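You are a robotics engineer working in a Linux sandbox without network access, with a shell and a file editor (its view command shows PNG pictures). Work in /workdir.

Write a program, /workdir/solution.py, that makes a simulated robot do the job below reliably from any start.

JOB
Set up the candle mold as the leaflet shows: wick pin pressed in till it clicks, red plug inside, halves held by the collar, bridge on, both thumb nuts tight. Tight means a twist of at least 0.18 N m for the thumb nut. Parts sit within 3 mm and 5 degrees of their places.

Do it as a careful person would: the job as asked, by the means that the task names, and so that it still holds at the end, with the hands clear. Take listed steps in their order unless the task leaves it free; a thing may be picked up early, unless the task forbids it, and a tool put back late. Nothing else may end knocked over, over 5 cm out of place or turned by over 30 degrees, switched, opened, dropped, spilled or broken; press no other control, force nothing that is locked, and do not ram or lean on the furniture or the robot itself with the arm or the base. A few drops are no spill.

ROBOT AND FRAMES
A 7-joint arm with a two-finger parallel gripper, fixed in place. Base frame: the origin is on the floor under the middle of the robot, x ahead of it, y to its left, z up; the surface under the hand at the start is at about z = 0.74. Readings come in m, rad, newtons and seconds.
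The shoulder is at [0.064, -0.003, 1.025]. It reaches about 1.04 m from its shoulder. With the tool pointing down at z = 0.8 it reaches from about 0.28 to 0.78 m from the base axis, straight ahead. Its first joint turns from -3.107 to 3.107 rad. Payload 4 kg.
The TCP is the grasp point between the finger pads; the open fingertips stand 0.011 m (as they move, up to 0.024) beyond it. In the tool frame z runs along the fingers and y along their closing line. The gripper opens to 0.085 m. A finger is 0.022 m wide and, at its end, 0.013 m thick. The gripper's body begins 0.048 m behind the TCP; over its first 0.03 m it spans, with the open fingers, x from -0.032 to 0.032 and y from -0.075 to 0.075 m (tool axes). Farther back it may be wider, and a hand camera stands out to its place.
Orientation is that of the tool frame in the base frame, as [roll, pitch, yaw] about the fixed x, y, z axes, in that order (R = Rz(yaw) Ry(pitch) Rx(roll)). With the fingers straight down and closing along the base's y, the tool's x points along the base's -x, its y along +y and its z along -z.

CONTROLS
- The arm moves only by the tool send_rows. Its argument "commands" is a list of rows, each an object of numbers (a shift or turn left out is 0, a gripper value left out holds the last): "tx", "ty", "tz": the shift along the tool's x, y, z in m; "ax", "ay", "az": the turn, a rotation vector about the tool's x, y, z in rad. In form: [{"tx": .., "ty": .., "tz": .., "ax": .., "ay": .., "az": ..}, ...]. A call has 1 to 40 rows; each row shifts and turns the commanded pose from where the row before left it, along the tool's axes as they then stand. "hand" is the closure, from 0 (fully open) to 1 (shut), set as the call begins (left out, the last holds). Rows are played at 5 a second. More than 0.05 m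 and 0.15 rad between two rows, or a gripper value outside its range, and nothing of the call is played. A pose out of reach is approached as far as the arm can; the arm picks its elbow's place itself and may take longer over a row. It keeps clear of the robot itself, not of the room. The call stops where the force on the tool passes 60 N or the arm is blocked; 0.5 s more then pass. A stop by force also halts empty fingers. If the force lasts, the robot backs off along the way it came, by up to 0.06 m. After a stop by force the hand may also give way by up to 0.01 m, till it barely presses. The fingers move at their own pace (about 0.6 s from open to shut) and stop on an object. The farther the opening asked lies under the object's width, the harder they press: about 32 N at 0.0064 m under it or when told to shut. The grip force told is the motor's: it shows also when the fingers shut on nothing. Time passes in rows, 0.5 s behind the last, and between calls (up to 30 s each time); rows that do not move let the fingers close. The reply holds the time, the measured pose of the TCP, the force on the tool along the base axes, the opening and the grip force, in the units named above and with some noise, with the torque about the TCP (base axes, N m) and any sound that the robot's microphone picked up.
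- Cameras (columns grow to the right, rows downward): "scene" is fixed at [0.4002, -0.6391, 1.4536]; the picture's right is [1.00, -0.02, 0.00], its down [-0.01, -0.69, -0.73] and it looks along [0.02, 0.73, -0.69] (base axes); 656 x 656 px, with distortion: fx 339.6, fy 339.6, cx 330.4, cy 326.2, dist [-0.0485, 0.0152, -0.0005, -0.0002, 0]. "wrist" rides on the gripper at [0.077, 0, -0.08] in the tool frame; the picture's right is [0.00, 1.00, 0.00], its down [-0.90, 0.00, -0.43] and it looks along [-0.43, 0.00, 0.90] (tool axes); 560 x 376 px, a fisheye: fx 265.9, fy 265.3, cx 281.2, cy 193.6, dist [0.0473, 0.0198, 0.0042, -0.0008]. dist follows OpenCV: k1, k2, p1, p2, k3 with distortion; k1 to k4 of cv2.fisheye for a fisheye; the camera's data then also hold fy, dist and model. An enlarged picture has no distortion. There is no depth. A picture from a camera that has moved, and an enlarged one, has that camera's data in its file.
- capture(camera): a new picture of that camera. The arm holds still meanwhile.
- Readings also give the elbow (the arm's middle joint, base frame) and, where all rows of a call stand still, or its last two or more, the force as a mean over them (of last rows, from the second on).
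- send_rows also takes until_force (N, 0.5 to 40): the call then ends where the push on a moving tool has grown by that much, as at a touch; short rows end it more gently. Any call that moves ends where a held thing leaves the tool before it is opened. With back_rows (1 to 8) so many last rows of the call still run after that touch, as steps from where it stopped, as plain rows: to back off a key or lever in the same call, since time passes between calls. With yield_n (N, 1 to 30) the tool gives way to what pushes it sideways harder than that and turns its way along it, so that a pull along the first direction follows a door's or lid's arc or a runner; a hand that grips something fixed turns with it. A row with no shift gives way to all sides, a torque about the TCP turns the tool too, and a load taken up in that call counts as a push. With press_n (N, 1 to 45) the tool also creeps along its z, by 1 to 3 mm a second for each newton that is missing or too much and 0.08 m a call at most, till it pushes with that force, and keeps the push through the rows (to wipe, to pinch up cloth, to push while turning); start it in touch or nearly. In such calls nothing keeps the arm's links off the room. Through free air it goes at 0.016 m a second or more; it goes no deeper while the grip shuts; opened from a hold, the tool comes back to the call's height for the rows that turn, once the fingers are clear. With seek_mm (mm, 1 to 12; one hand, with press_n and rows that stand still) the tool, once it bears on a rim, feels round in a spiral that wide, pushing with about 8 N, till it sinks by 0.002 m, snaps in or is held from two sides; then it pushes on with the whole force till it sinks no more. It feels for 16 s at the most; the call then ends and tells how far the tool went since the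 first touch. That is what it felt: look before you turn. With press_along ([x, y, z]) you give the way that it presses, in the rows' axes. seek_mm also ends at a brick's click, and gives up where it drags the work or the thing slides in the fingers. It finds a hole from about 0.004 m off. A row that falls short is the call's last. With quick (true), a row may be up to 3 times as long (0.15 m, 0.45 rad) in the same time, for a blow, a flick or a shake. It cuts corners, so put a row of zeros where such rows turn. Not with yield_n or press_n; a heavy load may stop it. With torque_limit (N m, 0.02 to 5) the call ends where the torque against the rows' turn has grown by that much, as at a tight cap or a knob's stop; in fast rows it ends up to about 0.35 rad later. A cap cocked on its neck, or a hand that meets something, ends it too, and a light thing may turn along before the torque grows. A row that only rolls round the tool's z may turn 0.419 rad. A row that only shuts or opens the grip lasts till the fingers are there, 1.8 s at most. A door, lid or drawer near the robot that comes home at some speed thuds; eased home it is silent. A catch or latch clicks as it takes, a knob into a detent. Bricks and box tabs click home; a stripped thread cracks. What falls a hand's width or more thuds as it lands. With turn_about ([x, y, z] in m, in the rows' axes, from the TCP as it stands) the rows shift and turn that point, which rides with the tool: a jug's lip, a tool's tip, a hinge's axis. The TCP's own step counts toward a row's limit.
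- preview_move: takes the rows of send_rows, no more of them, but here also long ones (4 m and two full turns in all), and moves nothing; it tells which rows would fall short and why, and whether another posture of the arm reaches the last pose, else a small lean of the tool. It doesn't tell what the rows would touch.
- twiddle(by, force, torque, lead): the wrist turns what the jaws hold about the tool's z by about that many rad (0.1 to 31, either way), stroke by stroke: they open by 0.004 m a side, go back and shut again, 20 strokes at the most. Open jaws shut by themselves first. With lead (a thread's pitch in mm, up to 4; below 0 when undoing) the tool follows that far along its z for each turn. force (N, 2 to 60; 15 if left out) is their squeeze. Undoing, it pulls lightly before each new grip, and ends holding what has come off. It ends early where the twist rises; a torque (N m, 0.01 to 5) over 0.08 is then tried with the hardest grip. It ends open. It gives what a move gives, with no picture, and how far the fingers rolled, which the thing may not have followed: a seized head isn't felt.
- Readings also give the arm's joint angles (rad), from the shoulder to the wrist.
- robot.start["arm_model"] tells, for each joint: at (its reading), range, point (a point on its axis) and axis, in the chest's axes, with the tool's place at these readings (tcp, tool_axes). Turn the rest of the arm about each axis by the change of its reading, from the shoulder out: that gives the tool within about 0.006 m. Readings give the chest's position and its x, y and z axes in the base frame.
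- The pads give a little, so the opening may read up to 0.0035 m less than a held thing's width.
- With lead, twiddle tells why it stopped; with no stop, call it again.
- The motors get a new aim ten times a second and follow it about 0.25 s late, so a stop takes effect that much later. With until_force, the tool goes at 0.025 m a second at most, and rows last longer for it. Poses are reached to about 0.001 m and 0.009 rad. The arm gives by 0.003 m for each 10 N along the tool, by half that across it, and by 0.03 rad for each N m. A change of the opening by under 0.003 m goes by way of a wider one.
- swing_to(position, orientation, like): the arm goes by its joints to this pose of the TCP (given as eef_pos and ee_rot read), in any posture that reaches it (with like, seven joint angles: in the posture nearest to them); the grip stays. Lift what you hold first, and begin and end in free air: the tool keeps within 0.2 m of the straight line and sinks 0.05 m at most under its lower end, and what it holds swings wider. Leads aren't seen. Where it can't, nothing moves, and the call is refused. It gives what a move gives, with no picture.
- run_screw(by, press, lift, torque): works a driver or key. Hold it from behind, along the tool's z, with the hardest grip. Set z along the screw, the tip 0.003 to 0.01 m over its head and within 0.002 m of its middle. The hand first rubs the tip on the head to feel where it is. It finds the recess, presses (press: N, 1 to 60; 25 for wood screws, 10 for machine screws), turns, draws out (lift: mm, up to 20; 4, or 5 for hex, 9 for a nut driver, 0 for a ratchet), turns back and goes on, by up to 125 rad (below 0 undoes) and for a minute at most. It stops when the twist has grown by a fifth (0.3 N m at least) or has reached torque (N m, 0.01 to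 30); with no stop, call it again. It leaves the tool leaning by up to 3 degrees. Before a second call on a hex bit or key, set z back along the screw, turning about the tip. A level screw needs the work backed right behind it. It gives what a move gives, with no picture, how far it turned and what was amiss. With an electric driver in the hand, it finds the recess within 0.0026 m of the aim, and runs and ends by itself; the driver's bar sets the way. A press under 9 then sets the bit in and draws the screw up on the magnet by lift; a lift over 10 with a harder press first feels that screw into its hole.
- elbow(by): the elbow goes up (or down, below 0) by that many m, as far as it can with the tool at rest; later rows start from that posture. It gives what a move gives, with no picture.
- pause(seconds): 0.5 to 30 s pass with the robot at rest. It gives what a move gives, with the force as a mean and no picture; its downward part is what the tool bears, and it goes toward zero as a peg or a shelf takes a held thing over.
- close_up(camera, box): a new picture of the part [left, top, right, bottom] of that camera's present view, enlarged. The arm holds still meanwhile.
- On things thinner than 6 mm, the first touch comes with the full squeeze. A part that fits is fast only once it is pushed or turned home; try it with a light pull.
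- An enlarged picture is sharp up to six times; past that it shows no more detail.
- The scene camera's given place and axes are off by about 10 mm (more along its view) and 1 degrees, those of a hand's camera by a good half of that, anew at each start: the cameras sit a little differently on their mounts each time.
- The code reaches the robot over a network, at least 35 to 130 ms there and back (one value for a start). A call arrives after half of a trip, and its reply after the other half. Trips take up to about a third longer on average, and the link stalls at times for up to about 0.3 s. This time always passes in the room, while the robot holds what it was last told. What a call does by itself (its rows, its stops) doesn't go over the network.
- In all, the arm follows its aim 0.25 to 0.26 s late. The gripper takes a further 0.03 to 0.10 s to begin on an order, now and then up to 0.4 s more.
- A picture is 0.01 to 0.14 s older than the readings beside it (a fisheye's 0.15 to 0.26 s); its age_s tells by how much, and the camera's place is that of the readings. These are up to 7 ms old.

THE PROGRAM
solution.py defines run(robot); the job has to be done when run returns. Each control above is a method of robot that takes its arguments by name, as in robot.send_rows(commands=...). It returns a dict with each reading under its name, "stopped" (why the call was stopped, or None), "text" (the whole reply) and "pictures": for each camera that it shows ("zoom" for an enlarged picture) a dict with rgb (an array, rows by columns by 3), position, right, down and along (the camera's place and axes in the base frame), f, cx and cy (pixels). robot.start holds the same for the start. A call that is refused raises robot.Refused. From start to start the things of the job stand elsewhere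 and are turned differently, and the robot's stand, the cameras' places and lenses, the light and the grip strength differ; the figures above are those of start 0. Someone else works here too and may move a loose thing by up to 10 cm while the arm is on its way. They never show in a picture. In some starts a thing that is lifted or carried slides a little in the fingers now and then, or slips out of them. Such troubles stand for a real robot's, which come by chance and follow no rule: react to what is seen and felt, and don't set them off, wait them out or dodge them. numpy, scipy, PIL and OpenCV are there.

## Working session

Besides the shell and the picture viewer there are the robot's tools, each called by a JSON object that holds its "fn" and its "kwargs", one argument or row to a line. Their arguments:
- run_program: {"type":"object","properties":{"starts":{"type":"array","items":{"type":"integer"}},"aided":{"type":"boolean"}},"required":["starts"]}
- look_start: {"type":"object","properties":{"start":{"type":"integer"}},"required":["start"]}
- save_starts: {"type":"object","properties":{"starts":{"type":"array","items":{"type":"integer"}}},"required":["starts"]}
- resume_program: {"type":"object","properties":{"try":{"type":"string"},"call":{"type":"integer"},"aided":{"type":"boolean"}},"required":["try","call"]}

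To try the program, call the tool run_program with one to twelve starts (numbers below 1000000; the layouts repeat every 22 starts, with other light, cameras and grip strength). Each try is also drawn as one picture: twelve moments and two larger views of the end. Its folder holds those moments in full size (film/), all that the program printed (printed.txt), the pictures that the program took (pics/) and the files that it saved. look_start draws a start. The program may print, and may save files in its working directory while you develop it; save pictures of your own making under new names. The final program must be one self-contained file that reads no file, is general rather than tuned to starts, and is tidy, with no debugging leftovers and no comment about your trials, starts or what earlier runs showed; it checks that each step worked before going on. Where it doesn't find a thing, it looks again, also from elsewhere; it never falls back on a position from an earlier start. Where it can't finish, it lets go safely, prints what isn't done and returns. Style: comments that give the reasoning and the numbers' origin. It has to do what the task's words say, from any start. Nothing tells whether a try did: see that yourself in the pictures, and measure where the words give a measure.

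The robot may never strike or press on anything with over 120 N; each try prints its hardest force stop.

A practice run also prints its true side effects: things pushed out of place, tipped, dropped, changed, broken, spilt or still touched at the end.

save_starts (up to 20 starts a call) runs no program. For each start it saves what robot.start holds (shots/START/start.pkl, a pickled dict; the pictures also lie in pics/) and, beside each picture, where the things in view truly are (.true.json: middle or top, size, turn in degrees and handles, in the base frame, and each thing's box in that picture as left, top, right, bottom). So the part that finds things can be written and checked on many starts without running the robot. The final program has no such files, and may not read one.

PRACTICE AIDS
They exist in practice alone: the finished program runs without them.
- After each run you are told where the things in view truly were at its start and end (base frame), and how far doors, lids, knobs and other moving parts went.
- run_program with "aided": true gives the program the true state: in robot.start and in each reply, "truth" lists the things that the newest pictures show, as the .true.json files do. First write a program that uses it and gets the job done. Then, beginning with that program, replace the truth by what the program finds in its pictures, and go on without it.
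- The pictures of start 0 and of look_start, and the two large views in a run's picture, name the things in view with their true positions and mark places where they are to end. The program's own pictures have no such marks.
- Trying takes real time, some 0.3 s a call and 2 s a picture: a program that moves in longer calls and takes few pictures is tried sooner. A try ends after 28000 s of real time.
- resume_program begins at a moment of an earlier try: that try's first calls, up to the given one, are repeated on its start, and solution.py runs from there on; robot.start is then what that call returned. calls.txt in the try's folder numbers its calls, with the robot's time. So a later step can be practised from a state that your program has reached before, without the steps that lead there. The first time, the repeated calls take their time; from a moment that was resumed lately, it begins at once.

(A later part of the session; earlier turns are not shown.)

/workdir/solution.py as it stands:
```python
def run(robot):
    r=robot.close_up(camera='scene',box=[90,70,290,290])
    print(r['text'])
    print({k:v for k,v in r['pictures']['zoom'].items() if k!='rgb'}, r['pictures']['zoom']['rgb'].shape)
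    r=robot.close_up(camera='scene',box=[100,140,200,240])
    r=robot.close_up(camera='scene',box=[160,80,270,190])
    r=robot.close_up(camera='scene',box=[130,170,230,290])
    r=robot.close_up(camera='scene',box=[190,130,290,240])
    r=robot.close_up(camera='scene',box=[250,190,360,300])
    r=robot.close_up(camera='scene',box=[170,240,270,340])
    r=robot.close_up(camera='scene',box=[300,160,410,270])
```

```bash
cd /workdir; ls -R runs/003_start4; cat runs/003_start4/calls.txt; python3 -c "
from PIL import Image
import glob
fs=sorted(glob.glob('runs/003_start4/pics/*zoom.png'))
im=Image.new('RGB',(656*3,656*2))
for i,f in enumerate(fs[:6]):
    im.paste(Image.open(f),(656*(i%3),656*(i//3)))
im.save('/tmp/m.png')
"
```

```text
runs/003_start4:
calls.txt
film
film.png
pics
printed.txt
solution.py

runs/003_start4/film:
00_0s.png
01_0s.png
02_0s.png
03_0s.png
04_0s.png
05_0s.png
06_1s.png
07_1s.png
08_1s.png
09_1s.png
10_1s.png
11_1s.png

runs/003_start4/pics:
000_scene.json
000_scene.png
000_wrist.json
000_wrist.png
001_zoom.json
001_zoom.png
002_zoom.json
002_zoom.png
003_zoom.json
003_zoom.png
004_zoom.json
004_zoom.png
005_zoom.json
005_zoom.png
006_zoom.json
006_zoom.png
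007_zoom.json
007_zoom.png
008_zoom.json
008_zoom.png
1 0.2 s close_up
2 0.5 s close_up
3 0.6 s close_up
4 0.7 s close_up
5 0.7 s close_up
6 0.8 s close_up
7 0.9 s close_up
8 0.9 s close_up
```

View /tmp/m.png

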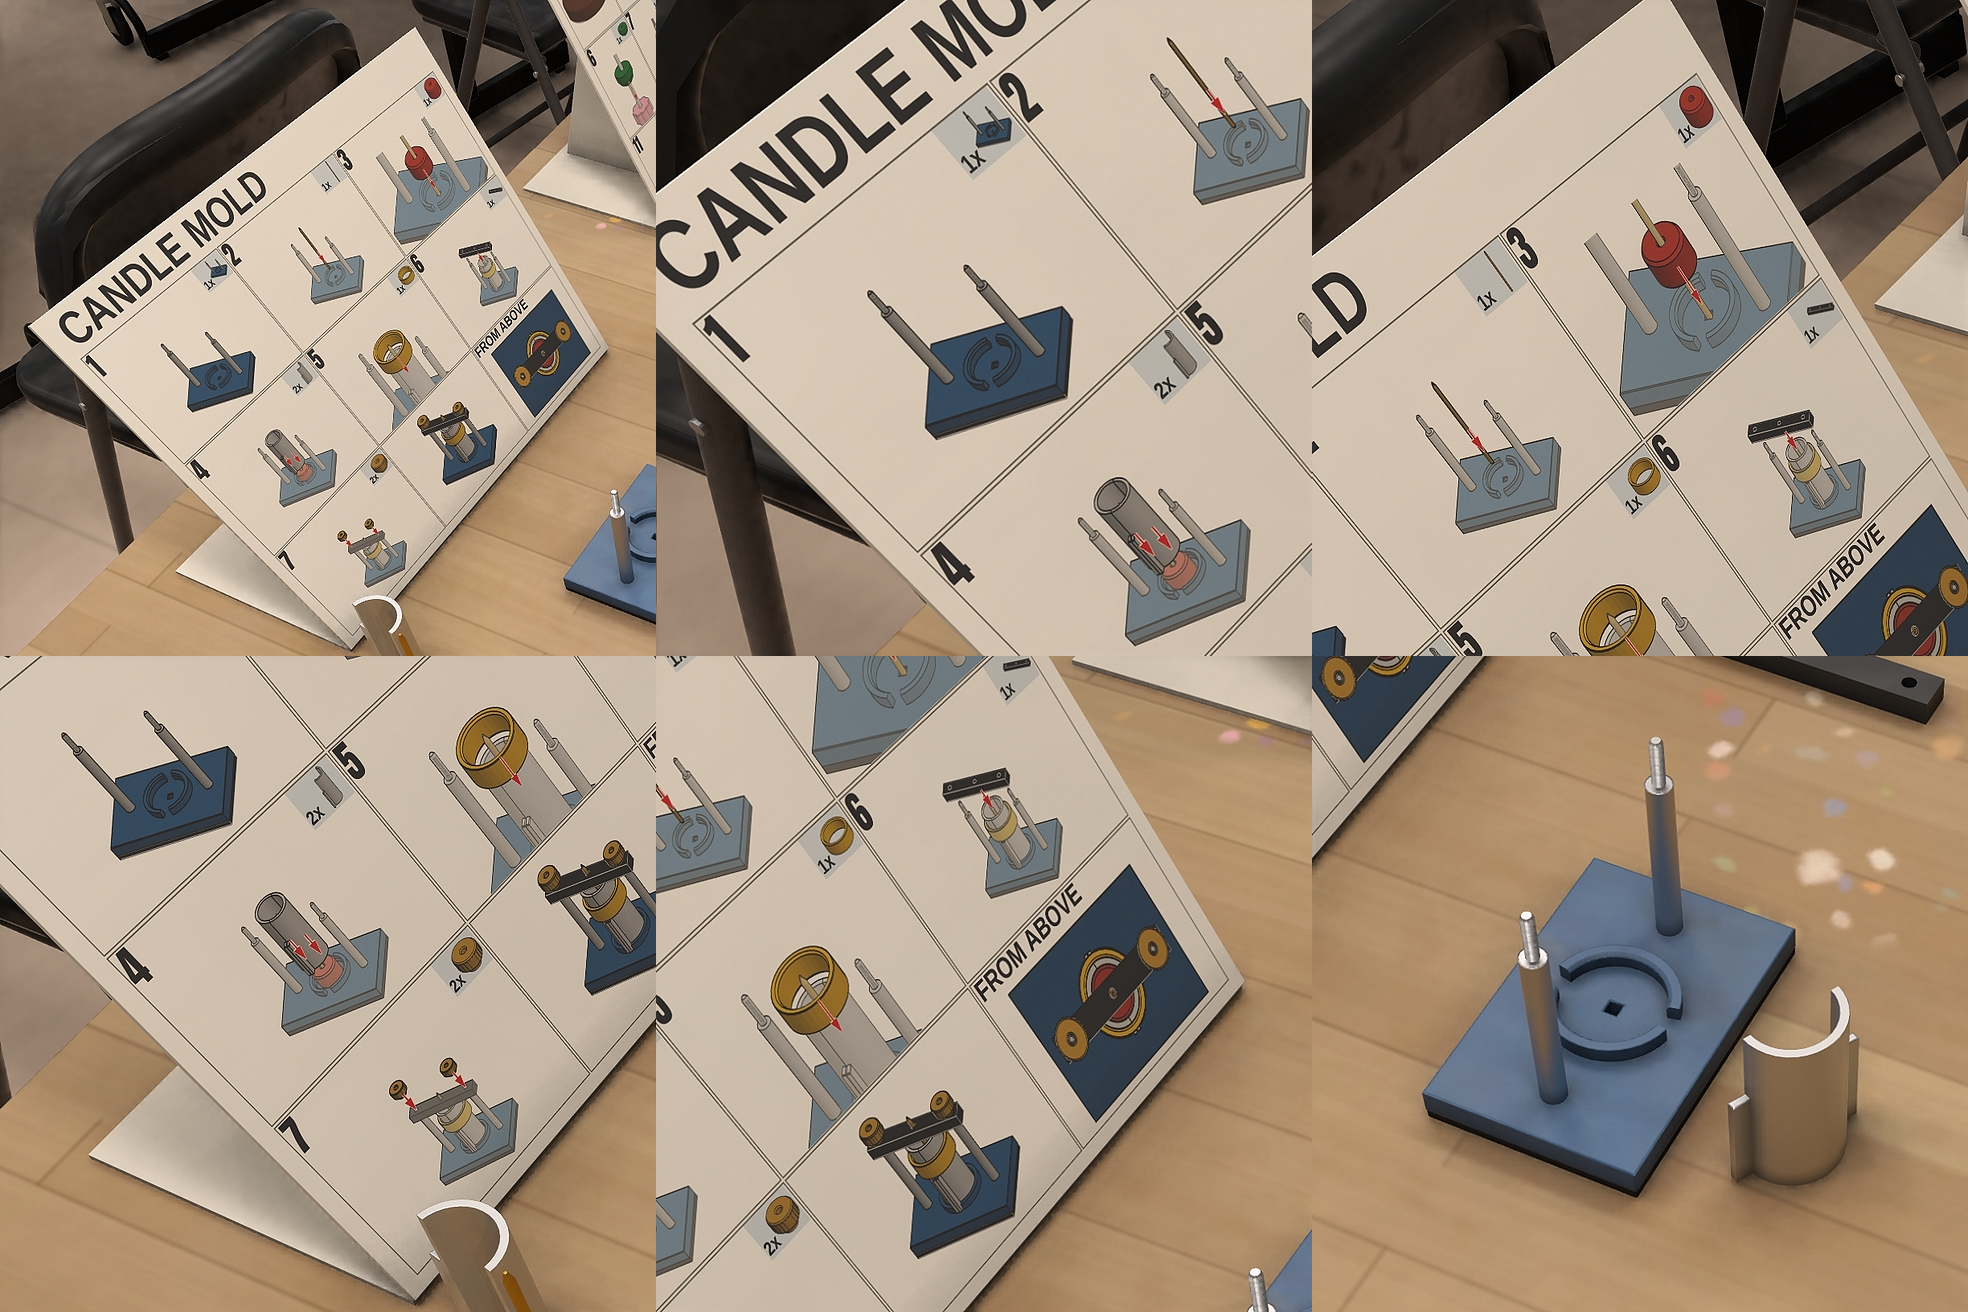

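```bash
cd /workdir; python3 -c "
from PIL import Image
import glob
fs=sorted(glob.glob('runs/003_start4/pics/*zoom.png'))
im=Image.new('RGB',(656*2,656))
for i,f in enumerate(fs[6:]):
    im.paste(Image.open(f),(656*(i%3),656*(i//3)))
im.save('/tmp/m.png')
"
```

```text
(no output)
```

View /tmp/m.png

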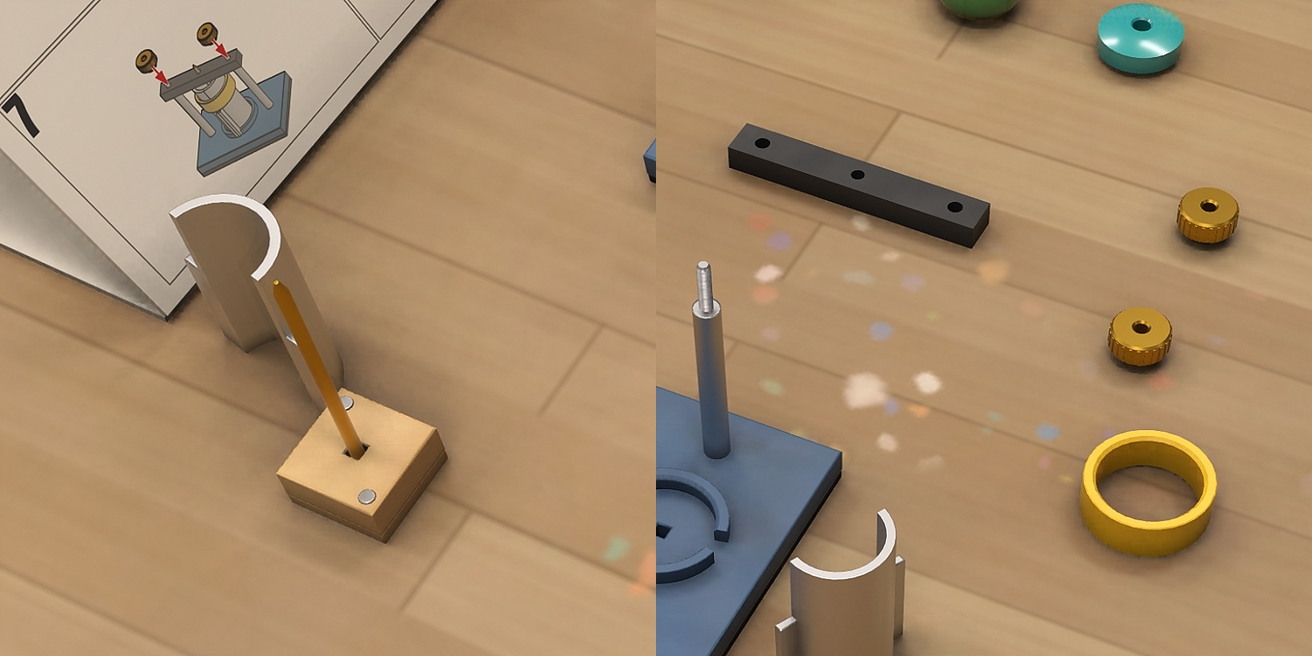

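View /workdir/runs/003_start4/film.png

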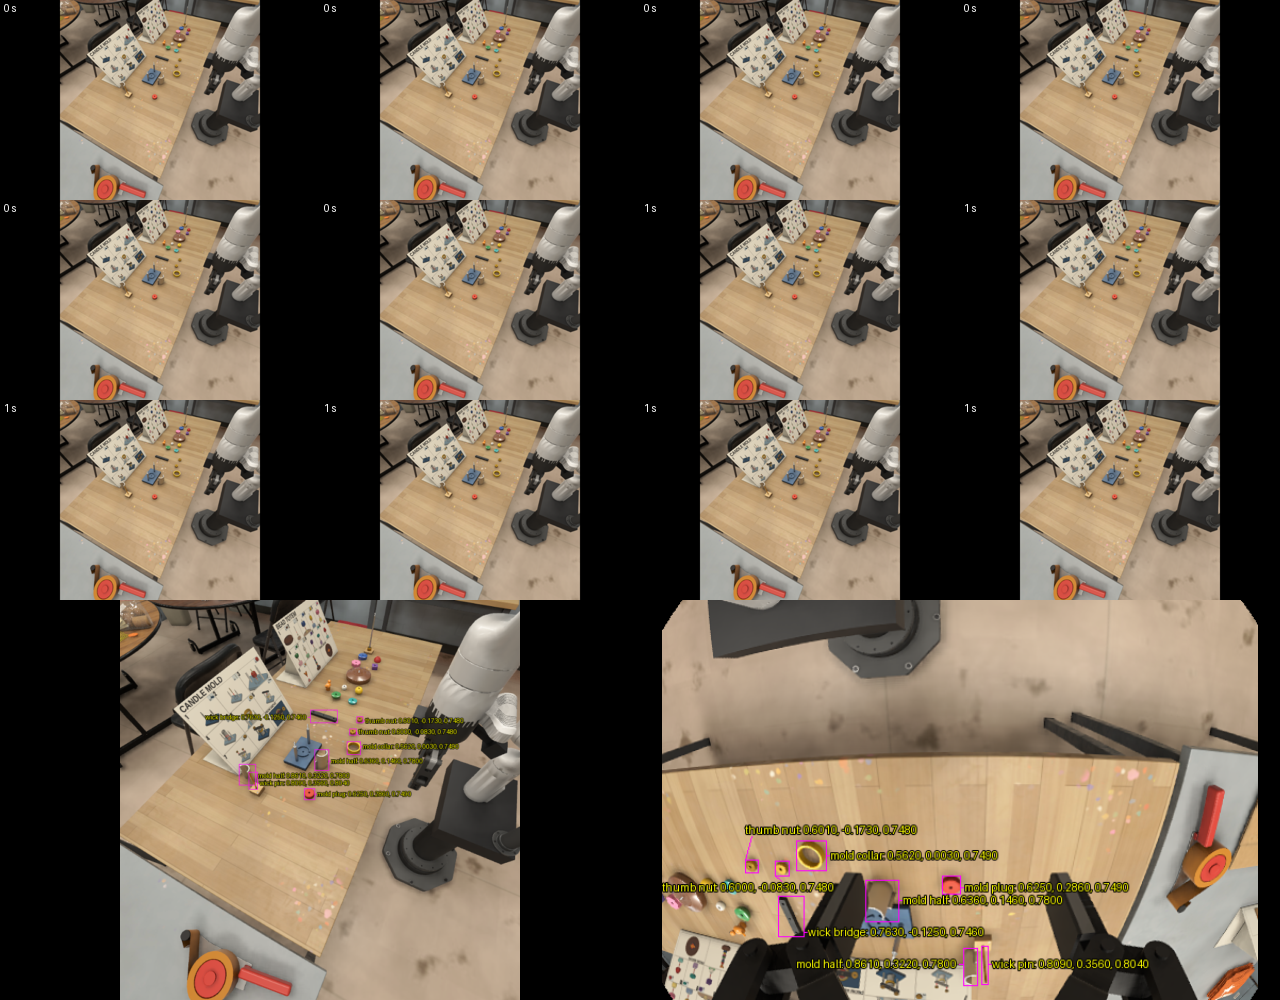

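```bash
cd /workdir; python3 -c "
import pickle, json
import numpy as np
from scipy.spatial.transform import Rotation as Ro
np.set_printoptions(precision=4,suppress=True,linewidth=200)
for i in range(22):
    s=pickle.load(open(f'shots/{i}/start.pkl','rb'))
    w=s['pictures']['wrist']
    R=Ro.from_euler('xyz',s['ee_rot']).as_matrix()
    C=np.array([w['right'],w['down'],w['along']]).T
    print(i,R.T@(w['position']-s['eef_pos']),Ro.from_matrix(R.T@C).as_euler('xyz'),w['cx'],w['cy'],s['joint angles'])
    for f in ('scene','wrist'):
      t=json.load(open(f'shots/{i}/pics/000_{f}.true.json'))
      for th in t['things']:
        if th['name'] not in ('mold plug','mold half','mold collar','wick bridge','wick pin','thumb nut') and 'clay' not in th['name'] and f=='wrist': print('     ',th['name'],th['centre'],th['size'],th['yaw'])
"
python3 -c "
from PIL import Image
im=Image.new('RGB',(560*3,376*3))
for i in range(9):
    im.paste(Image.open(f'/workdir/shots/{i+1}/pics/000_wrist.png'),(560*(i%3),376*(i//3)))
im.save('/tmp/m.png')
"; pip list 2>/dev/null | head -50
```

```text
0 [ 0.0767 -0.     -0.0792] [-0.4439 -0.0016  1.5702] 281.2 193.6 [0.892, 0.323, -0.023, 1.665, 0.009, 1.154, 2.224]
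1 [ 0.0775 -0.     -0.0794] [-0.4456 -0.0003  1.5725] 281.2 193.6 [-0.506, 0.482, -1.091, 1.491, 0.428, 1.428, 2.541]
      mold foot [0.64, 0.32, 0.799] [0.15, 0.1, 0.118] -90.0
2 [ 0.0773  0.     -0.0796] [-0.4453  0.0009  1.5704] 281.2 193.6 [0.318, 0.497, -0.377, 1.375, 0.183, 1.302, 2.44]
      mold foot [0.64, 0.22, 0.799] [0.15, 0.1, 0.118] -90.0
3 [ 0.0772  0.0005 -0.0793] [-0.444   0.0005  1.5706] 281.2 193.6 [-0.389, 0.236, 0.335, 1.463, -0.077, 1.456, -2.417]
4 [ 0.0766  0.0007 -0.0795] [-0.4443  0.0006  1.5733] 281.2 193.6 [0.792, 0.253, -0.049, 1.426, 0.012, 1.463, 2.299]
5 [ 0.0765 -0.0001 -0.0793] [-0.4463 -0.0006  1.5699] 281.2 193.6 [0.545, 0.278, -0.154, 1.396, 0.042, 1.471, 2.445]
6 [ 0.0772  0.0002 -0.0796] [-0.4437 -0.0006  1.5698] 281.2 193.6 [-0.541, 0.623, -1.037, 1.391, 0.532, 1.422, 2.655]
      mold foot [0.64, 0.02, 0.799] [0.15, 0.1, 0.118] -90.0
      leaflet [0.933, 0.034, 0.873] [0.42, 0.193, 0.265] -89.0
7 [ 0.0775  0.0002 -0.0794] [-0.445   0.0012  1.5726] 281.2 193.6 [0.19, 0.52, 0.777, 1.463, -0.368, 1.309, -2.527]
      mold foot [0.64, 0.17, 0.799] [0.15, 0.1, 0.118] -90.0
      totem foot [0.63, -0.45, 0.761] [0.136, 0.136, 0.043] -90.0
      leaflet [0.882, 0.074, 0.873] [0.42, 0.193, 0.265] -84.0
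8 [ 0.077   0.0007 -0.0793] [-0.4452  0.0003  1.571 ] 281.2 193.6 [-0.363, 0.464, 0.428, 1.302, -0.19, 1.415, -2.361]
      totem foot [0.68, -0.55, 0.761] [0.136, 0.136, 0.043] -90.0
9 [ 0.0774 -0.0003 -0.0794] [-0.4451 -0.0001  1.5704] 281.2 193.6 [-0.03, 0.49, 0.658, 1.37, -0.298, 1.379, -2.456]
      totem foot [0.68, -0.4, 0.761] [0.136, 0.136, 0.043] -90.0
10 [ 0.0765  0.0001 -0.0798] [-0.4441  0.0001  1.5712] 281.2 193.6 [0.024, 0.435, -0.695, 1.447, 0.279, 1.36, 2.409]
      mold foot [0.64, 0.12, 0.799] [0.15, 0.1, 0.118] -90.0
11 [ 0.077   0.0006 -0.0793] [-0.4462  0.0003  1.573 ] 281.2 193.6 [0.688, 0.456, -0.024, 1.246, 0.01, 1.44, 2.429]
      mold foot [0.64, 0.17, 0.799] [0.15, 0.1, 0.118] -90.0
12 [ 0.0762  0.0002 -0.0794] [-0.4445 -0.0014  1.5709] 281.2 193.6 [-0.443, 0.606, -0.963, 1.408, 0.496, 1.381, 2.615]
      mold foot [0.64, 0.02, 0.799] [0.15, 0.1, 0.118] -90.0
      leaflet [0.924, -0.055, 0.873] [0.42, 0.193, 0.265] -89.0
13 [ 0.0763 -0.0003 -0.0795] [-0.4441  0.0007  1.5707] 281.2 193.6 [0.545, 0.492, -0.182, 1.391, 0.089, 1.267, 2.409]
      mold foot [0.64, 0.12, 0.799] [0.15, 0.1, 0.118] -90.0
14 [ 0.077  -0.0004 -0.0791] [-0.4447 -0.0003  1.5708] 281.2 193.6 [0.152, 0.258, 0.614, 1.62, -0.154, 1.312, -2.656]
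15 [ 0.076   0.0007 -0.0771] [-0.4454  0.      1.5719] 281.2 193.6 [-0.38, 0.415, -1.08, 1.543, 0.368, 1.407, 2.416]
      mold foot [0.69, 0.12, 0.799] [0.15, 0.1, 0.118] -90.0
16 [ 0.0767 -0.0004 -0.0795] [-0.4457  0.0005  1.5722] 281.2 193.6 [-0.674, 0.41, -1.094, 1.548, 0.367, 1.408, 2.695]
      mold foot [0.64, 0.07, 0.799] [0.15, 0.1, 0.118] -90.0
17 [ 0.0763  0.0002 -0.0793] [-0.4439 -0.0009  1.5718] 281.2 193.6 [0.284, 0.456, 0.796, 1.433, -0.325, 1.386, -2.623]
      mold foot [0.64, 0.07, 0.799] [0.15, 0.1, 0.118] -90.0
18 [ 0.0777 -0.     -0.0793] [-0.4451 -0.0006  1.5731] 281.2 193.6 [-0.222, 0.302, 0.476, 1.728, -0.15, 1.147, -2.402]
      mold foot [0.64, 0.02, 0.799] [0.15, 0.1, 0.118] -90.0
19 [ 0.0765  0.0001 -0.079 ] [-0.4441 -0.0001  1.5698] 281.2 193.6 [0.539, 0.456, -0.161, 1.253, 0.072, 1.436, 2.449]
      mold foot [0.64, 0.07, 0.799] [0.15, 0.1, 0.118] -90.0
20 [ 0.0767  0.0006 -0.0793] [-0.4437  0.0009  1.5729] 281.2 193.6 [0.951, 0.272, -0.024, 1.45, 0.007, 1.421, 2.164]
21 [ 0.0772  0.0001 -0.0797] [-0.445   0.0008  1.5712] 281.2 193.6 [-0.213, 0.258, 0.48, 1.433, -0.119, 1.478, -2.45]
```

View /tmp/m.png

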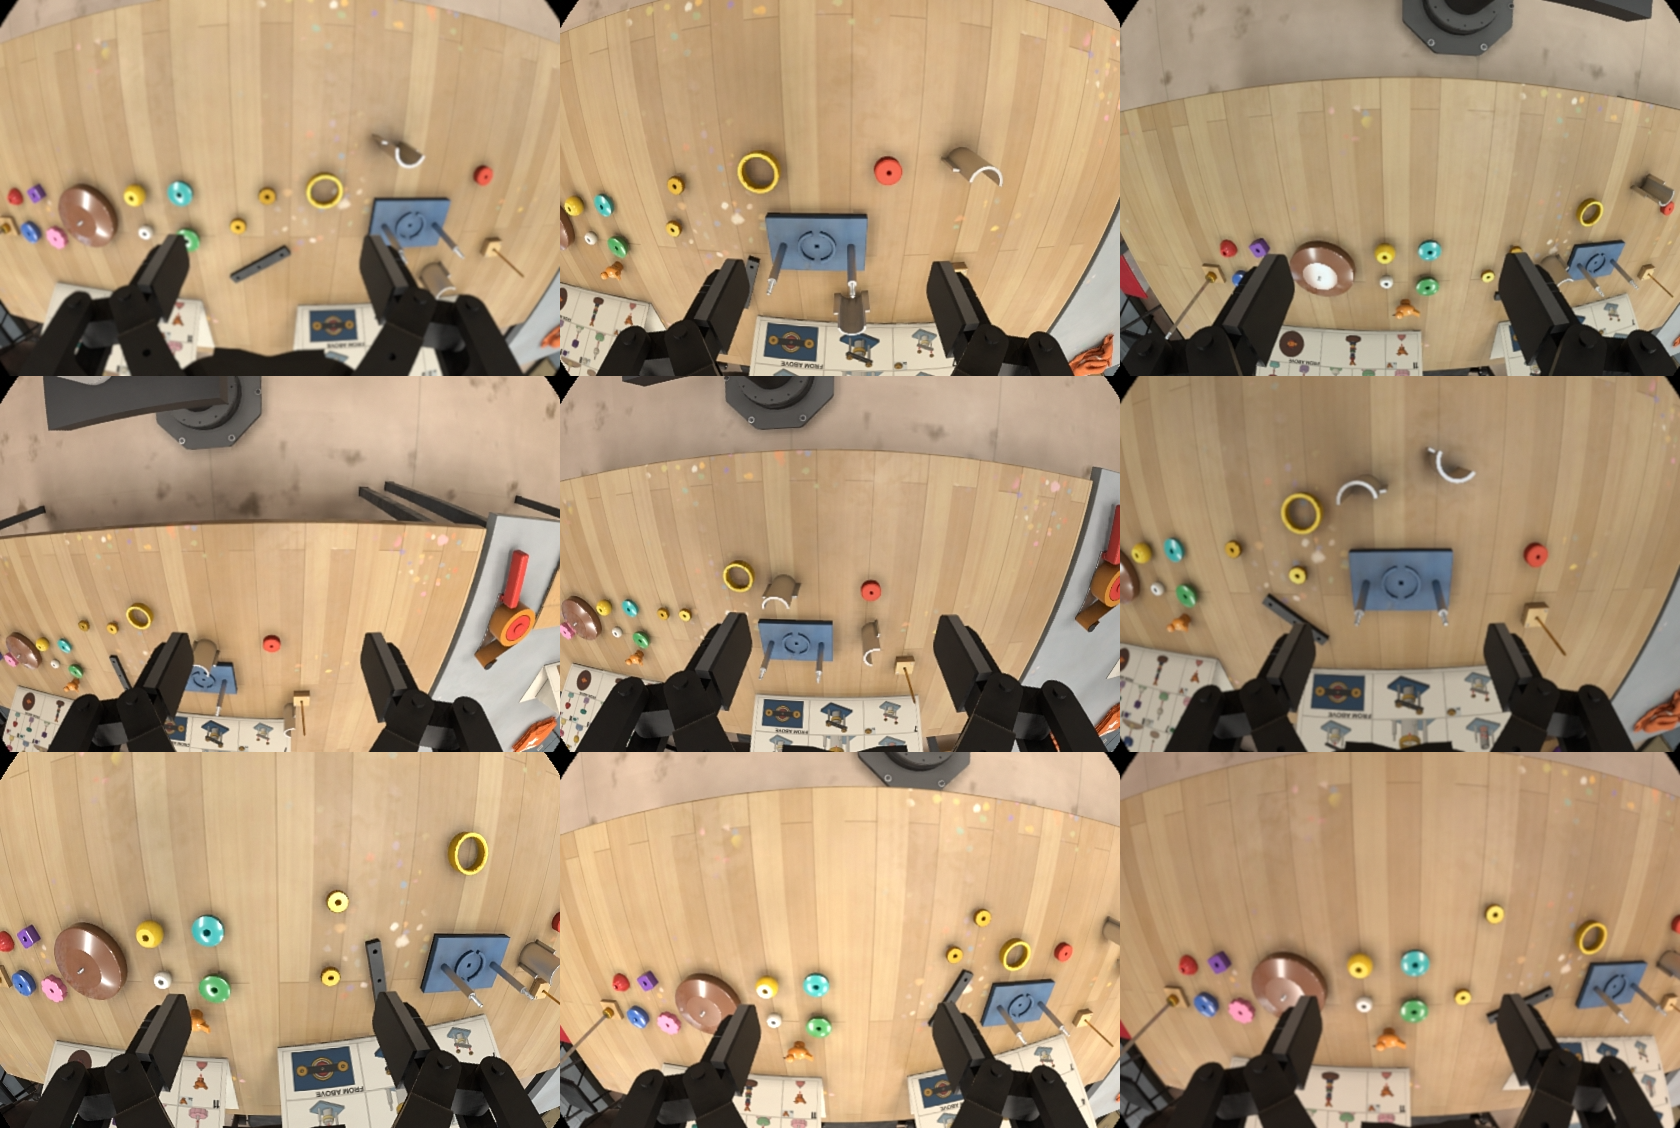

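```bash
mkdir -p /workdir/dev && cd /workdir/dev && cat > x0.py <<'E'
import numpy as np, pickle, os, time
from scipy.spatial.transform import Rotation as Ro
np.set_printoptions(precision=4,suppress=True,linewidth=200)
def pose_R(yaw,tilt=0.0,az=None):
    """tool x towards yaw, fingers down; then leaned so fingers point outward along az"""
    R=np.array([[np.cos(yaw),np.sin(yaw),0],[np.sin(yaw),-np.cos(yaw),0],[0,0,-1.]])
    if az is None: az=yaw
    return Ro.from_rotvec(tilt*np.array([np.sin(az),-np.cos(az),0])).as_matrix()@R
class Arm:
    def __init__(s,robot):
        s.robot=robot; s.log=[]; s.take(robot.start); s.cp,s.cR=s.p.copy(),s.R.copy()
    def take(s,r):
        s.r=r
        if 'eef_pos' in r:
            s.p=np.array(r['eef_pos']); s.R=Ro.from_euler('xyz',r['ee_rot']).as_matrix()
        s.log.append({k:v for k,v in r.items()})
        return r
    def rows(s,way,step=0.04,turn=0.14):
        p,R=s.cp,s.cR; out=[]
        for p1,R1 in way:
            p1=np.array(p1,float)
            w=Ro.from_matrix(R.T@R1).as_rotvec()
            n=max(1,int(np.ceil(max(np.linalg.norm(p1-p)/step,np.linalg.norm(w)/turn))))
            d=(p1-p)/n
            for i in range(n):
                t=R.T@d
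                out.append(dict(zip(('tx','ty','tz','ax','ay','az'),map(float,[*t,*(w/n)]))))
                R=R@Ro.from_rotvec(w/n).as_matrix()
            p,R=p1,R1
        return out,p,R
    def go(s,*way,step=0.04,turn=0.14,still=0,**kw):
        rows,p,R=s.rows(way,step,turn)
        rows+=[{'tx':0.0}]*still
        for i in range(0,len(rows),40):
            r=s.take(s.robot.send_rows(commands=rows[i:i+40],**kw))
            if r['stopped']: break
        s.cp,s.cR=p,R
        if r['stopped'] or 'press_n' in kw: s.cp,s.cR=s.p.copy(),s.R.copy()
        print('go err',s.p-p,Ro.from_matrix(s.R@R.T).as_rotvec(),r['stopped'],r['joint angles'],r['ft_force'],r['t'])
        return r
    def zoom(s,box,cam='wrist'):
        return s.take(s.robot.close_up(camera=cam,box=[int(b) for b in box]))
    def cap(s,cam='wrist'):
        return s.take(s.robot.capture(camera=cam))
    def scene_zoom(s,P,half=60):
        c=s.robot.start['pictures']['scene']; d=np.array(P)-c['position']
        u=c['cx']+c['f']*(d@c['right'])/(d@c['along']); v=c['cy']+c['f']*(d@c['down'])/(d@c['along'])
        u=np.clip(u,half,656-half);v=np.clip(v,half,656-half)
        return s.zoom([u-half,v-half,u+half,v+half],'scene')
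    def save(s): pickle.dump(s.log,open('log.pkl','wb'))
E
cat > e1.py <<'E'
def run(robot):
    print(os.getcwd(), [a for a in dir(robot) if not a.startswith('_')])
    a=Arm(robot)
    P=np.array([0.5,0.2,1.0])
    r=a.go((P,pose_R(np.pi*0.75)),(P,pose_R(np.pi/2)))
    print(r['text'], r.keys(), r['pictures'].keys() if 'pictures' in r else None)
    a.scene_zoom(P+[0,0,0.1],70)
    a.go((P,pose_R(0)))
    a.scene_zoom(P+[0,0,0.1],70)
    r=a.cap(); print(r['text'],r.keys())
    for i in range(4):
        r=a.take(robot.pause(seconds=0.5)); print(r['eef_pos'],r['ee_rot'],r['ft_force'],r['moment'])
        r=a.cap(); w=r['pictures']['wrist']; print('   ',w['position'],w['right'],w['along'])
    P=np.array([0.6,0.22,0.95])
    a.go((P,pose_R(0,0.445)))
    a.cap()
    r=a.zoom([180,90,380,290]); print(r['text'],{k:(v if k!='rgb' else v.shape) for k,v in r['pictures']['zoom'].items()})
    r=a.zoom([130,90,430,290]); print(r['text'],{k:(v if k!='rgb' else v.shape) for k,v in r['pictures']['zoom'].items()})
    r=a.zoom([0,0,560,376]); print(r['text'],{k:(v if k!='rgb' else v.shape) for k,v in r['pictures']['zoom'].items()})
    r=a.zoom([80,190,200,310]); print(r['text'],{k:(v if k!='rgb' else v.shape) for k,v in r['pictures']['zoom'].items()})
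    a.go((P,pose_R(0,0.445)),hand=1.0,still=3)
    a.cap()
    a.zoom([200,150,360,310])
    a.scene_zoom(P+[0,0,0.1],70)
    a.save()
E
cat x0.py e1.py > ../solution.py
```

```text
(no output)
```

{"fn": "run_program", "kwargs": {
  "starts": [2],
  "aided": true
}}

```text
start 2: the program ran to its end; ended at 15 s after 23 calls; force stops 0; side effects: none; picture: runs/004_start2/film.png
truly, at the start (base frame, m): mold plug middle [0.519, 0.32, 0.749], turned 5.0 degrees; mold half middle [0.767, 0.276, 0.78], turned 7.0 degrees; mold half middle [0.496, 0.427, 0.78], turned 174.0 degrees; mold collar middle [0.521, 0.144, 0.749], turned -87.0 degrees; wick bridge middle [0.74, 0.087, 0.746], turned 160.0 degrees; wick pin middle [0.709, 0.456, 0.804], turned 180.0 degrees; thumb nut middle [0.54, 0.003, 0.748], turned -38.0 degrees; thumb nut middle [0.62, -0.027, 0.748], turned -89.0 degrees; mold foot middle [0.64, 0.22, 0.799], turned -90.0 degrees
truly, at the end (base frame, m): mold plug middle [0.519, 0.32, 0.749], turned 5.0 degrees; mold half middle [0.767, 0.276, 0.78], turned 7.0 degrees; mold half middle [0.496, 0.427, 0.78], turned 174.0 degrees; mold collar middle [0.521, 0.144, 0.749], turned -87.0 degrees; wick bridge middle [0.74, 0.087, 0.746], turned 160.0 degrees; wick pin middle [0.709, 0.456, 0.804], turned 180.0 degrees; thumb nut middle [0.54, 0.003, 0.748], turned -38.0 degrees; thumb nut middle [0.62, -0.027, 0.748], turned -89.0 degrees; mold foot middle [0.64, 0.22, 0.799], turned -90.0 degrees; leaflet middle [0.943, 0.289, 0.873], turned -93.0 degrees
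, 'gripper_width', 'grip_force', 'joint angles', 'elbow', "joints allow a turn about the tool's z of", 'chest position', 'chest axes', 'truth', 'pictures']) dict_keys([])
go err [ 0.0005  0.0004 -0.0002] [-0.0004  0.002  -0.002 ] None [0.63, 0.459, 0.321, 1.429, -0.147, 1.278, -0.298] [1.0, -0.5, 0.4] 6.1
taken dict_keys(['stopped', 'text', 'taken', 'truth', 'pictures'])
[0.5005, 0.2002, 0.9999] [3.14, 0.0, 0.002] [0.3, -0.3, 0.8] [-0.02, -0.03, -0.03]
    [0.5769 0.2007 1.0791] [ 0.0029 -1.     -0.0001] [-0.4307 -0.0011 -0.9025]
[0.5005, 0.2002, 0.9999] [3.14, 0.0, 0.002] [-0.3, 0.7, -0.3] [0.02, -0.01, 0.0]
    [0.5769 0.2007 1.079 ] [ 0.0029 -1.     -0.0001] [-0.4307 -0.0012 -0.9024]
[0.5005, 0.2002, 0.9999] [3.14, 0.0, 0.002] [-0.3, 0.0, -0.2] [-0.02, -0.01, 0.0]
    [0.5769 0.2007 1.079 ] [ 0.0029 -1.     -0.0001] [-0.4308 -0.0012 -0.9024]
[0.5005, 0.2002, 0.9999] [3.14, 0.0, 0.002] [-0.1, -0.1, -0.3] [0.01, 0.0, -0.01]
    [0.5769 0.2007 1.079 ] [ 0.0029 -1.     -0.0001] [-0.4307 -0.0012 -0.9024]
go err [-0.0002  0.     -0.0006] [ 0.0032  0.002  -0.0025] None [0.757, 0.499, 0.396, 1.658, -0.003, 0.611, -0.443] [0.4, 0.0, 0.7] 12.1
2.57 times; it has an f, cx and cy of its own {'position': array([0.6338, 0.2206, 1.0544]), 'right': array([ 0.0005, -1.    , -0.0044]), 'down': array([-1.    , -0.0005, -0.0003]), 'along': array([ 0.0003,  0.0044, -1.    ]), 'f': 682.7, 'cx': 283.6, 'cy': 290.7, 'age_s': 0.257, 'rgb': (560, 560, 3)}
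1.62 times; it has an f, cx and cy of its own {'position': array([0.6338, 0.2206, 1.0546]), 'right': array([ 0.0005, -1.    , -0.0044]), 'down': array([-1.    , -0.0005, -0.0009]), 'along': array([ 0.0009,  0.0044, -1.    ]), 'f': 430.8, 'cx': 282.5, 'cy': 287.2, 'age_s': 0.257, 'rgb': (560, 560, 3)}
0.49 times; it has an f, cx and cy of its own {'position': array([0.6338, 0.2205, 1.0546]), 'right': array([ 0.0005, -1.    , -0.0044]), 'down': array([-1.    , -0.0005, -0.0011]), 'along': array([ 0.0011,  0.0044, -1.    ]), 'f': 130.5, 'cx': 279.8, 'cy': 279.8, 'age_s': 0.237, 'rgb': (560, 560, 3)}
3.26 times; it has an f, cx and cy of its own {'position': array([0.6339, 0.2204, 1.0544]), 'right': array([ 0.0008, -1.    , -0.0044]), 'down': array([-1.    , -0.0008, -0.0011]), 'along': array([ 0.0011,  0.0044, -1.    ]), 'f': 866.1, 'cx': 831.7, 'cy': 45.6, 'age_s': 0.251, 'rgb': (560, 560, 3)}
go err [-0.0006  0.0005 -0.0003] [ 0.0032 -0.     -0.0005] None [0.761, 0.497, 0.396, 1.662, -0.002, 0.607, -0.445] [0.6, 0.1, -0.5] 14.6
```

```bash
cd /workdir; cat > dev/mont.py <<'E'
import sys,glob
from PIL import Image, ImageDraw
def mont(fs,cols=3,out='/tmp/m.png',size=None):
    ims=[Image.open(f).convert('RGB') if isinstance(f,str) else Image.fromarray(f) for f in fs]
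    if size: 
        for i in ims: i.thumbnail((size,size),Image.LANCZOS)
    W=max(i.width for i in ims);H=max(i.height for i in ims)
    cols=min(cols,len(ims))
    im=Image.new('RGB',(W*cols,H*((len(ims)+cols-1)//cols)))
    for k,i in enumerate(ims):
        im.paste(i,(W*(k%cols),H*(k//cols)))
        if isinstance(fs[k],str): ImageDraw.Draw(im).text((W*(k%cols)+3,H*(k//cols)+3),fs[k].split('/')[-1],fill=(255,0,255))
    im.save(out)
if __name__=='__main__':
    a=sys.argv[1:]; cols=int(a[0]); size=int(a[1]) or None
    mont(a[2:],cols,size=size)
E
d=$(ls -d runs/* | tail -1); ls $d $d/pics; cat $d/printed.txt
```

```text
runs/004_start2:
calls.txt
film
film.png
log.pkl
pics
printed.txt
solution.py

runs/004_start2/pics:
000_scene.json
000_scene.png
000_wrist.json
000_wrist.png
002_zoom.json
002_zoom.png
005_zoom.json
005_zoom.png
006_wrist.json
006_wrist.png
008_wrist.json
008_wrist.png
010_wrist.json
010_wrist.png
012_wrist.json
012_wrist.png
014_wrist.json
014_wrist.png
017_wrist.json
017_wrist.png
018_zoom.json
018_zoom.png
019_zoom.json
019_zoom.png
020_zoom.json
020_zoom.png
021_zoom.json
021_zoom.png
023_wrist.json
023_wrist.png
024_zoom.json
024_zoom.png
025_zoom.json
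025_zoom.png
/workdir/runs/004_start2 ['Refused', 'start']
go err [ 0.0007  0.     -0.0005] [-0.      0.0016  0.0012] None [0.4, 0.454, -0.037, 1.421, 0.016, 1.267, 1.134] [0.1, 0.2, 0.1] 3.0
t: 3.0
eef_pos: [0.5007, 0.2, 0.9995]
ee_rot: [-3.14, 0.0, 1.572]
ft_force: [0.1, 0.2, 0.1]
moment: [-0.02, 0.02, 0.01]
gripper_width: 0.0849
grip_force: 0.1
joint angles: [0.4, 0.454, -0.037, 1.421, 0.016, 1.267, 1.134]
elbow: [0.2317, 0.0653, 1.4048]
joints allow a turn about the tool's z of: [5.061, -2.793]
chest position: [-0.0, -0.0, 1.0247]
chest axes: [[1.0, 0.0, 0.0], [0.0, 1.0, 0.0], [0.0, 0.0, 1.0]] dict_keys(['stopped', 'text', 't', 'eef_pos', 'ee_rot', 'ft_force', 'moment', 'gripper_width', 'grip_force', 'joint angles', 'elbow', "joints allow a turn about the tool's z of", 'chest position', 'chest axes', 'truth', 'pictures']) dict_keys([])
go err [ 0.0005  0.0004 -0.0002] [-0.0004  0.002  -0.002 ] None [0.63, 0.459, 0.321, 1.429, -0.147, 1.278, -0.298] [1.0, -0.5, 0.4] 6.1
taken dict_keys(['stopped', 'text', 'taken', 'truth', 'pictures'])
[0.5005, 0.2002, 0.9999] [3.14, 0.0, 0.002] [0.3, -0.3, 0.8] [-0.02, -0.03, -0.03]
    [0.5769 0.2007 1.0791] [ 0.0029 -1.     -0.0001] [-0.4307 -0.0011 -0.9025]
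[0.5005, 0.2002, 0.9999] [3.14, 0.0, 0.002] [-0.3, 0.7, -0.3] [0.02, -0.01, 0.0]
    [0.5769 0.2007 1.079 ] [ 0.0029 -1.     -0.0001] [-0.4307 -0.0012 -0.9024]
[0.5005, 0.2002, 0.9999] [3.14, 0.0, 0.002] [-0.3, 0.0, -0.2] [-0.02, -0.01, 0.0]
    [0.5769 0.2007 1.079 ] [ 0.0029 -1.     -0.0001] [-0.4308 -0.0012 -0.9024]
[0.5005, 0.2002, 0.9999] [3.14, 0.0, 0.002] [-0.1, -0.1, -0.3] [0.01, 0.0, -0.01]
    [0.5769 0.2007 1.079 ] [ 0.0029 -1.     -0.0001] [-0.4307 -0.0012 -0.9024]
go err [-0.0002  0.     -0.0006] [ 0.0032  0.002  -0.0025] None [0.757, 0.499, 0.396, 1.658, -0.003, 0.611, -0.443] [0.4, 0.0, 0.7] 12.1
2.57 times; it has an f, cx and cy of its own {'position': array([0.6338, 0.2206, 1.0544]), 'right': array([ 0.0005, -1.    , -0.0044]), 'down': array([-1.    , -0.0005, -0.0003]), 'along': array([ 0.0003,  0.0044, -1.    ]), 'f': 682.7, 'cx': 283.6, 'cy': 290.7, 'age_s': 0.257, 'rgb': (560, 560, 3)}
1.62 times; it has an f, cx and cy of its own {'position': array([0.6338, 0.2206, 1.0546]), 'right': array([ 0.0005, -1.    , -0.0044]), 'down': array([-1.    , -0.0005, -0.0009]), 'along': array([ 0.0009,  0.0044, -1.    ]), 'f': 430.8, 'cx': 282.5, 'cy': 287.2, 'age_s': 0.257, 'rgb': (560, 560, 3)}
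0.49 times; it has an f, cx and cy of its own {'position': array([0.6338, 0.2205, 1.0546]), 'right': array([ 0.0005, -1.    , -0.0044]), 'down': array([-1.    , -0.0005, -0.0011]), 'along': array([ 0.0011,  0.0044, -1.    ]), 'f': 130.5, 'cx': 279.8, 'cy': 279.8, 'age_s': 0.237, 'rgb': (560, 560, 3)}
3.26 times; it has an f, cx and cy of its own {'position': array([0.6339, 0.2204, 1.0544]), 'right': array([ 0.0008, -1.    , -0.0044]), 'down': array([-1.    , -0.0008, -0.0011]), 'along': array([ 0.0011,  0.0044, -1.    ]), 'f': 866.1, 'cx': 831.7, 'cy': 45.6, 'age_s': 0.251, 'rgb': (560, 560, 3)}
go err [-0.0006  0.0005 -0.0003] [ 0.0032 -0.     -0.0005] None [0.761, 0.497, 0.396, 1.662, -0.002, 0.607, -0.445] [0.6, 0.1, -0.5] 14.6
```

```bash
cd /workdir/runs/004_start2/pics; python3 ../../../dev/mont.py 3 0 002_zoom.png 005_zoom.png 025_zoom.png 017_wrist.png 018_zoom.png 020_zoom.png 021_zoom.png 023_wrist.png 024_zoom.png
```

```text
(no output)
```

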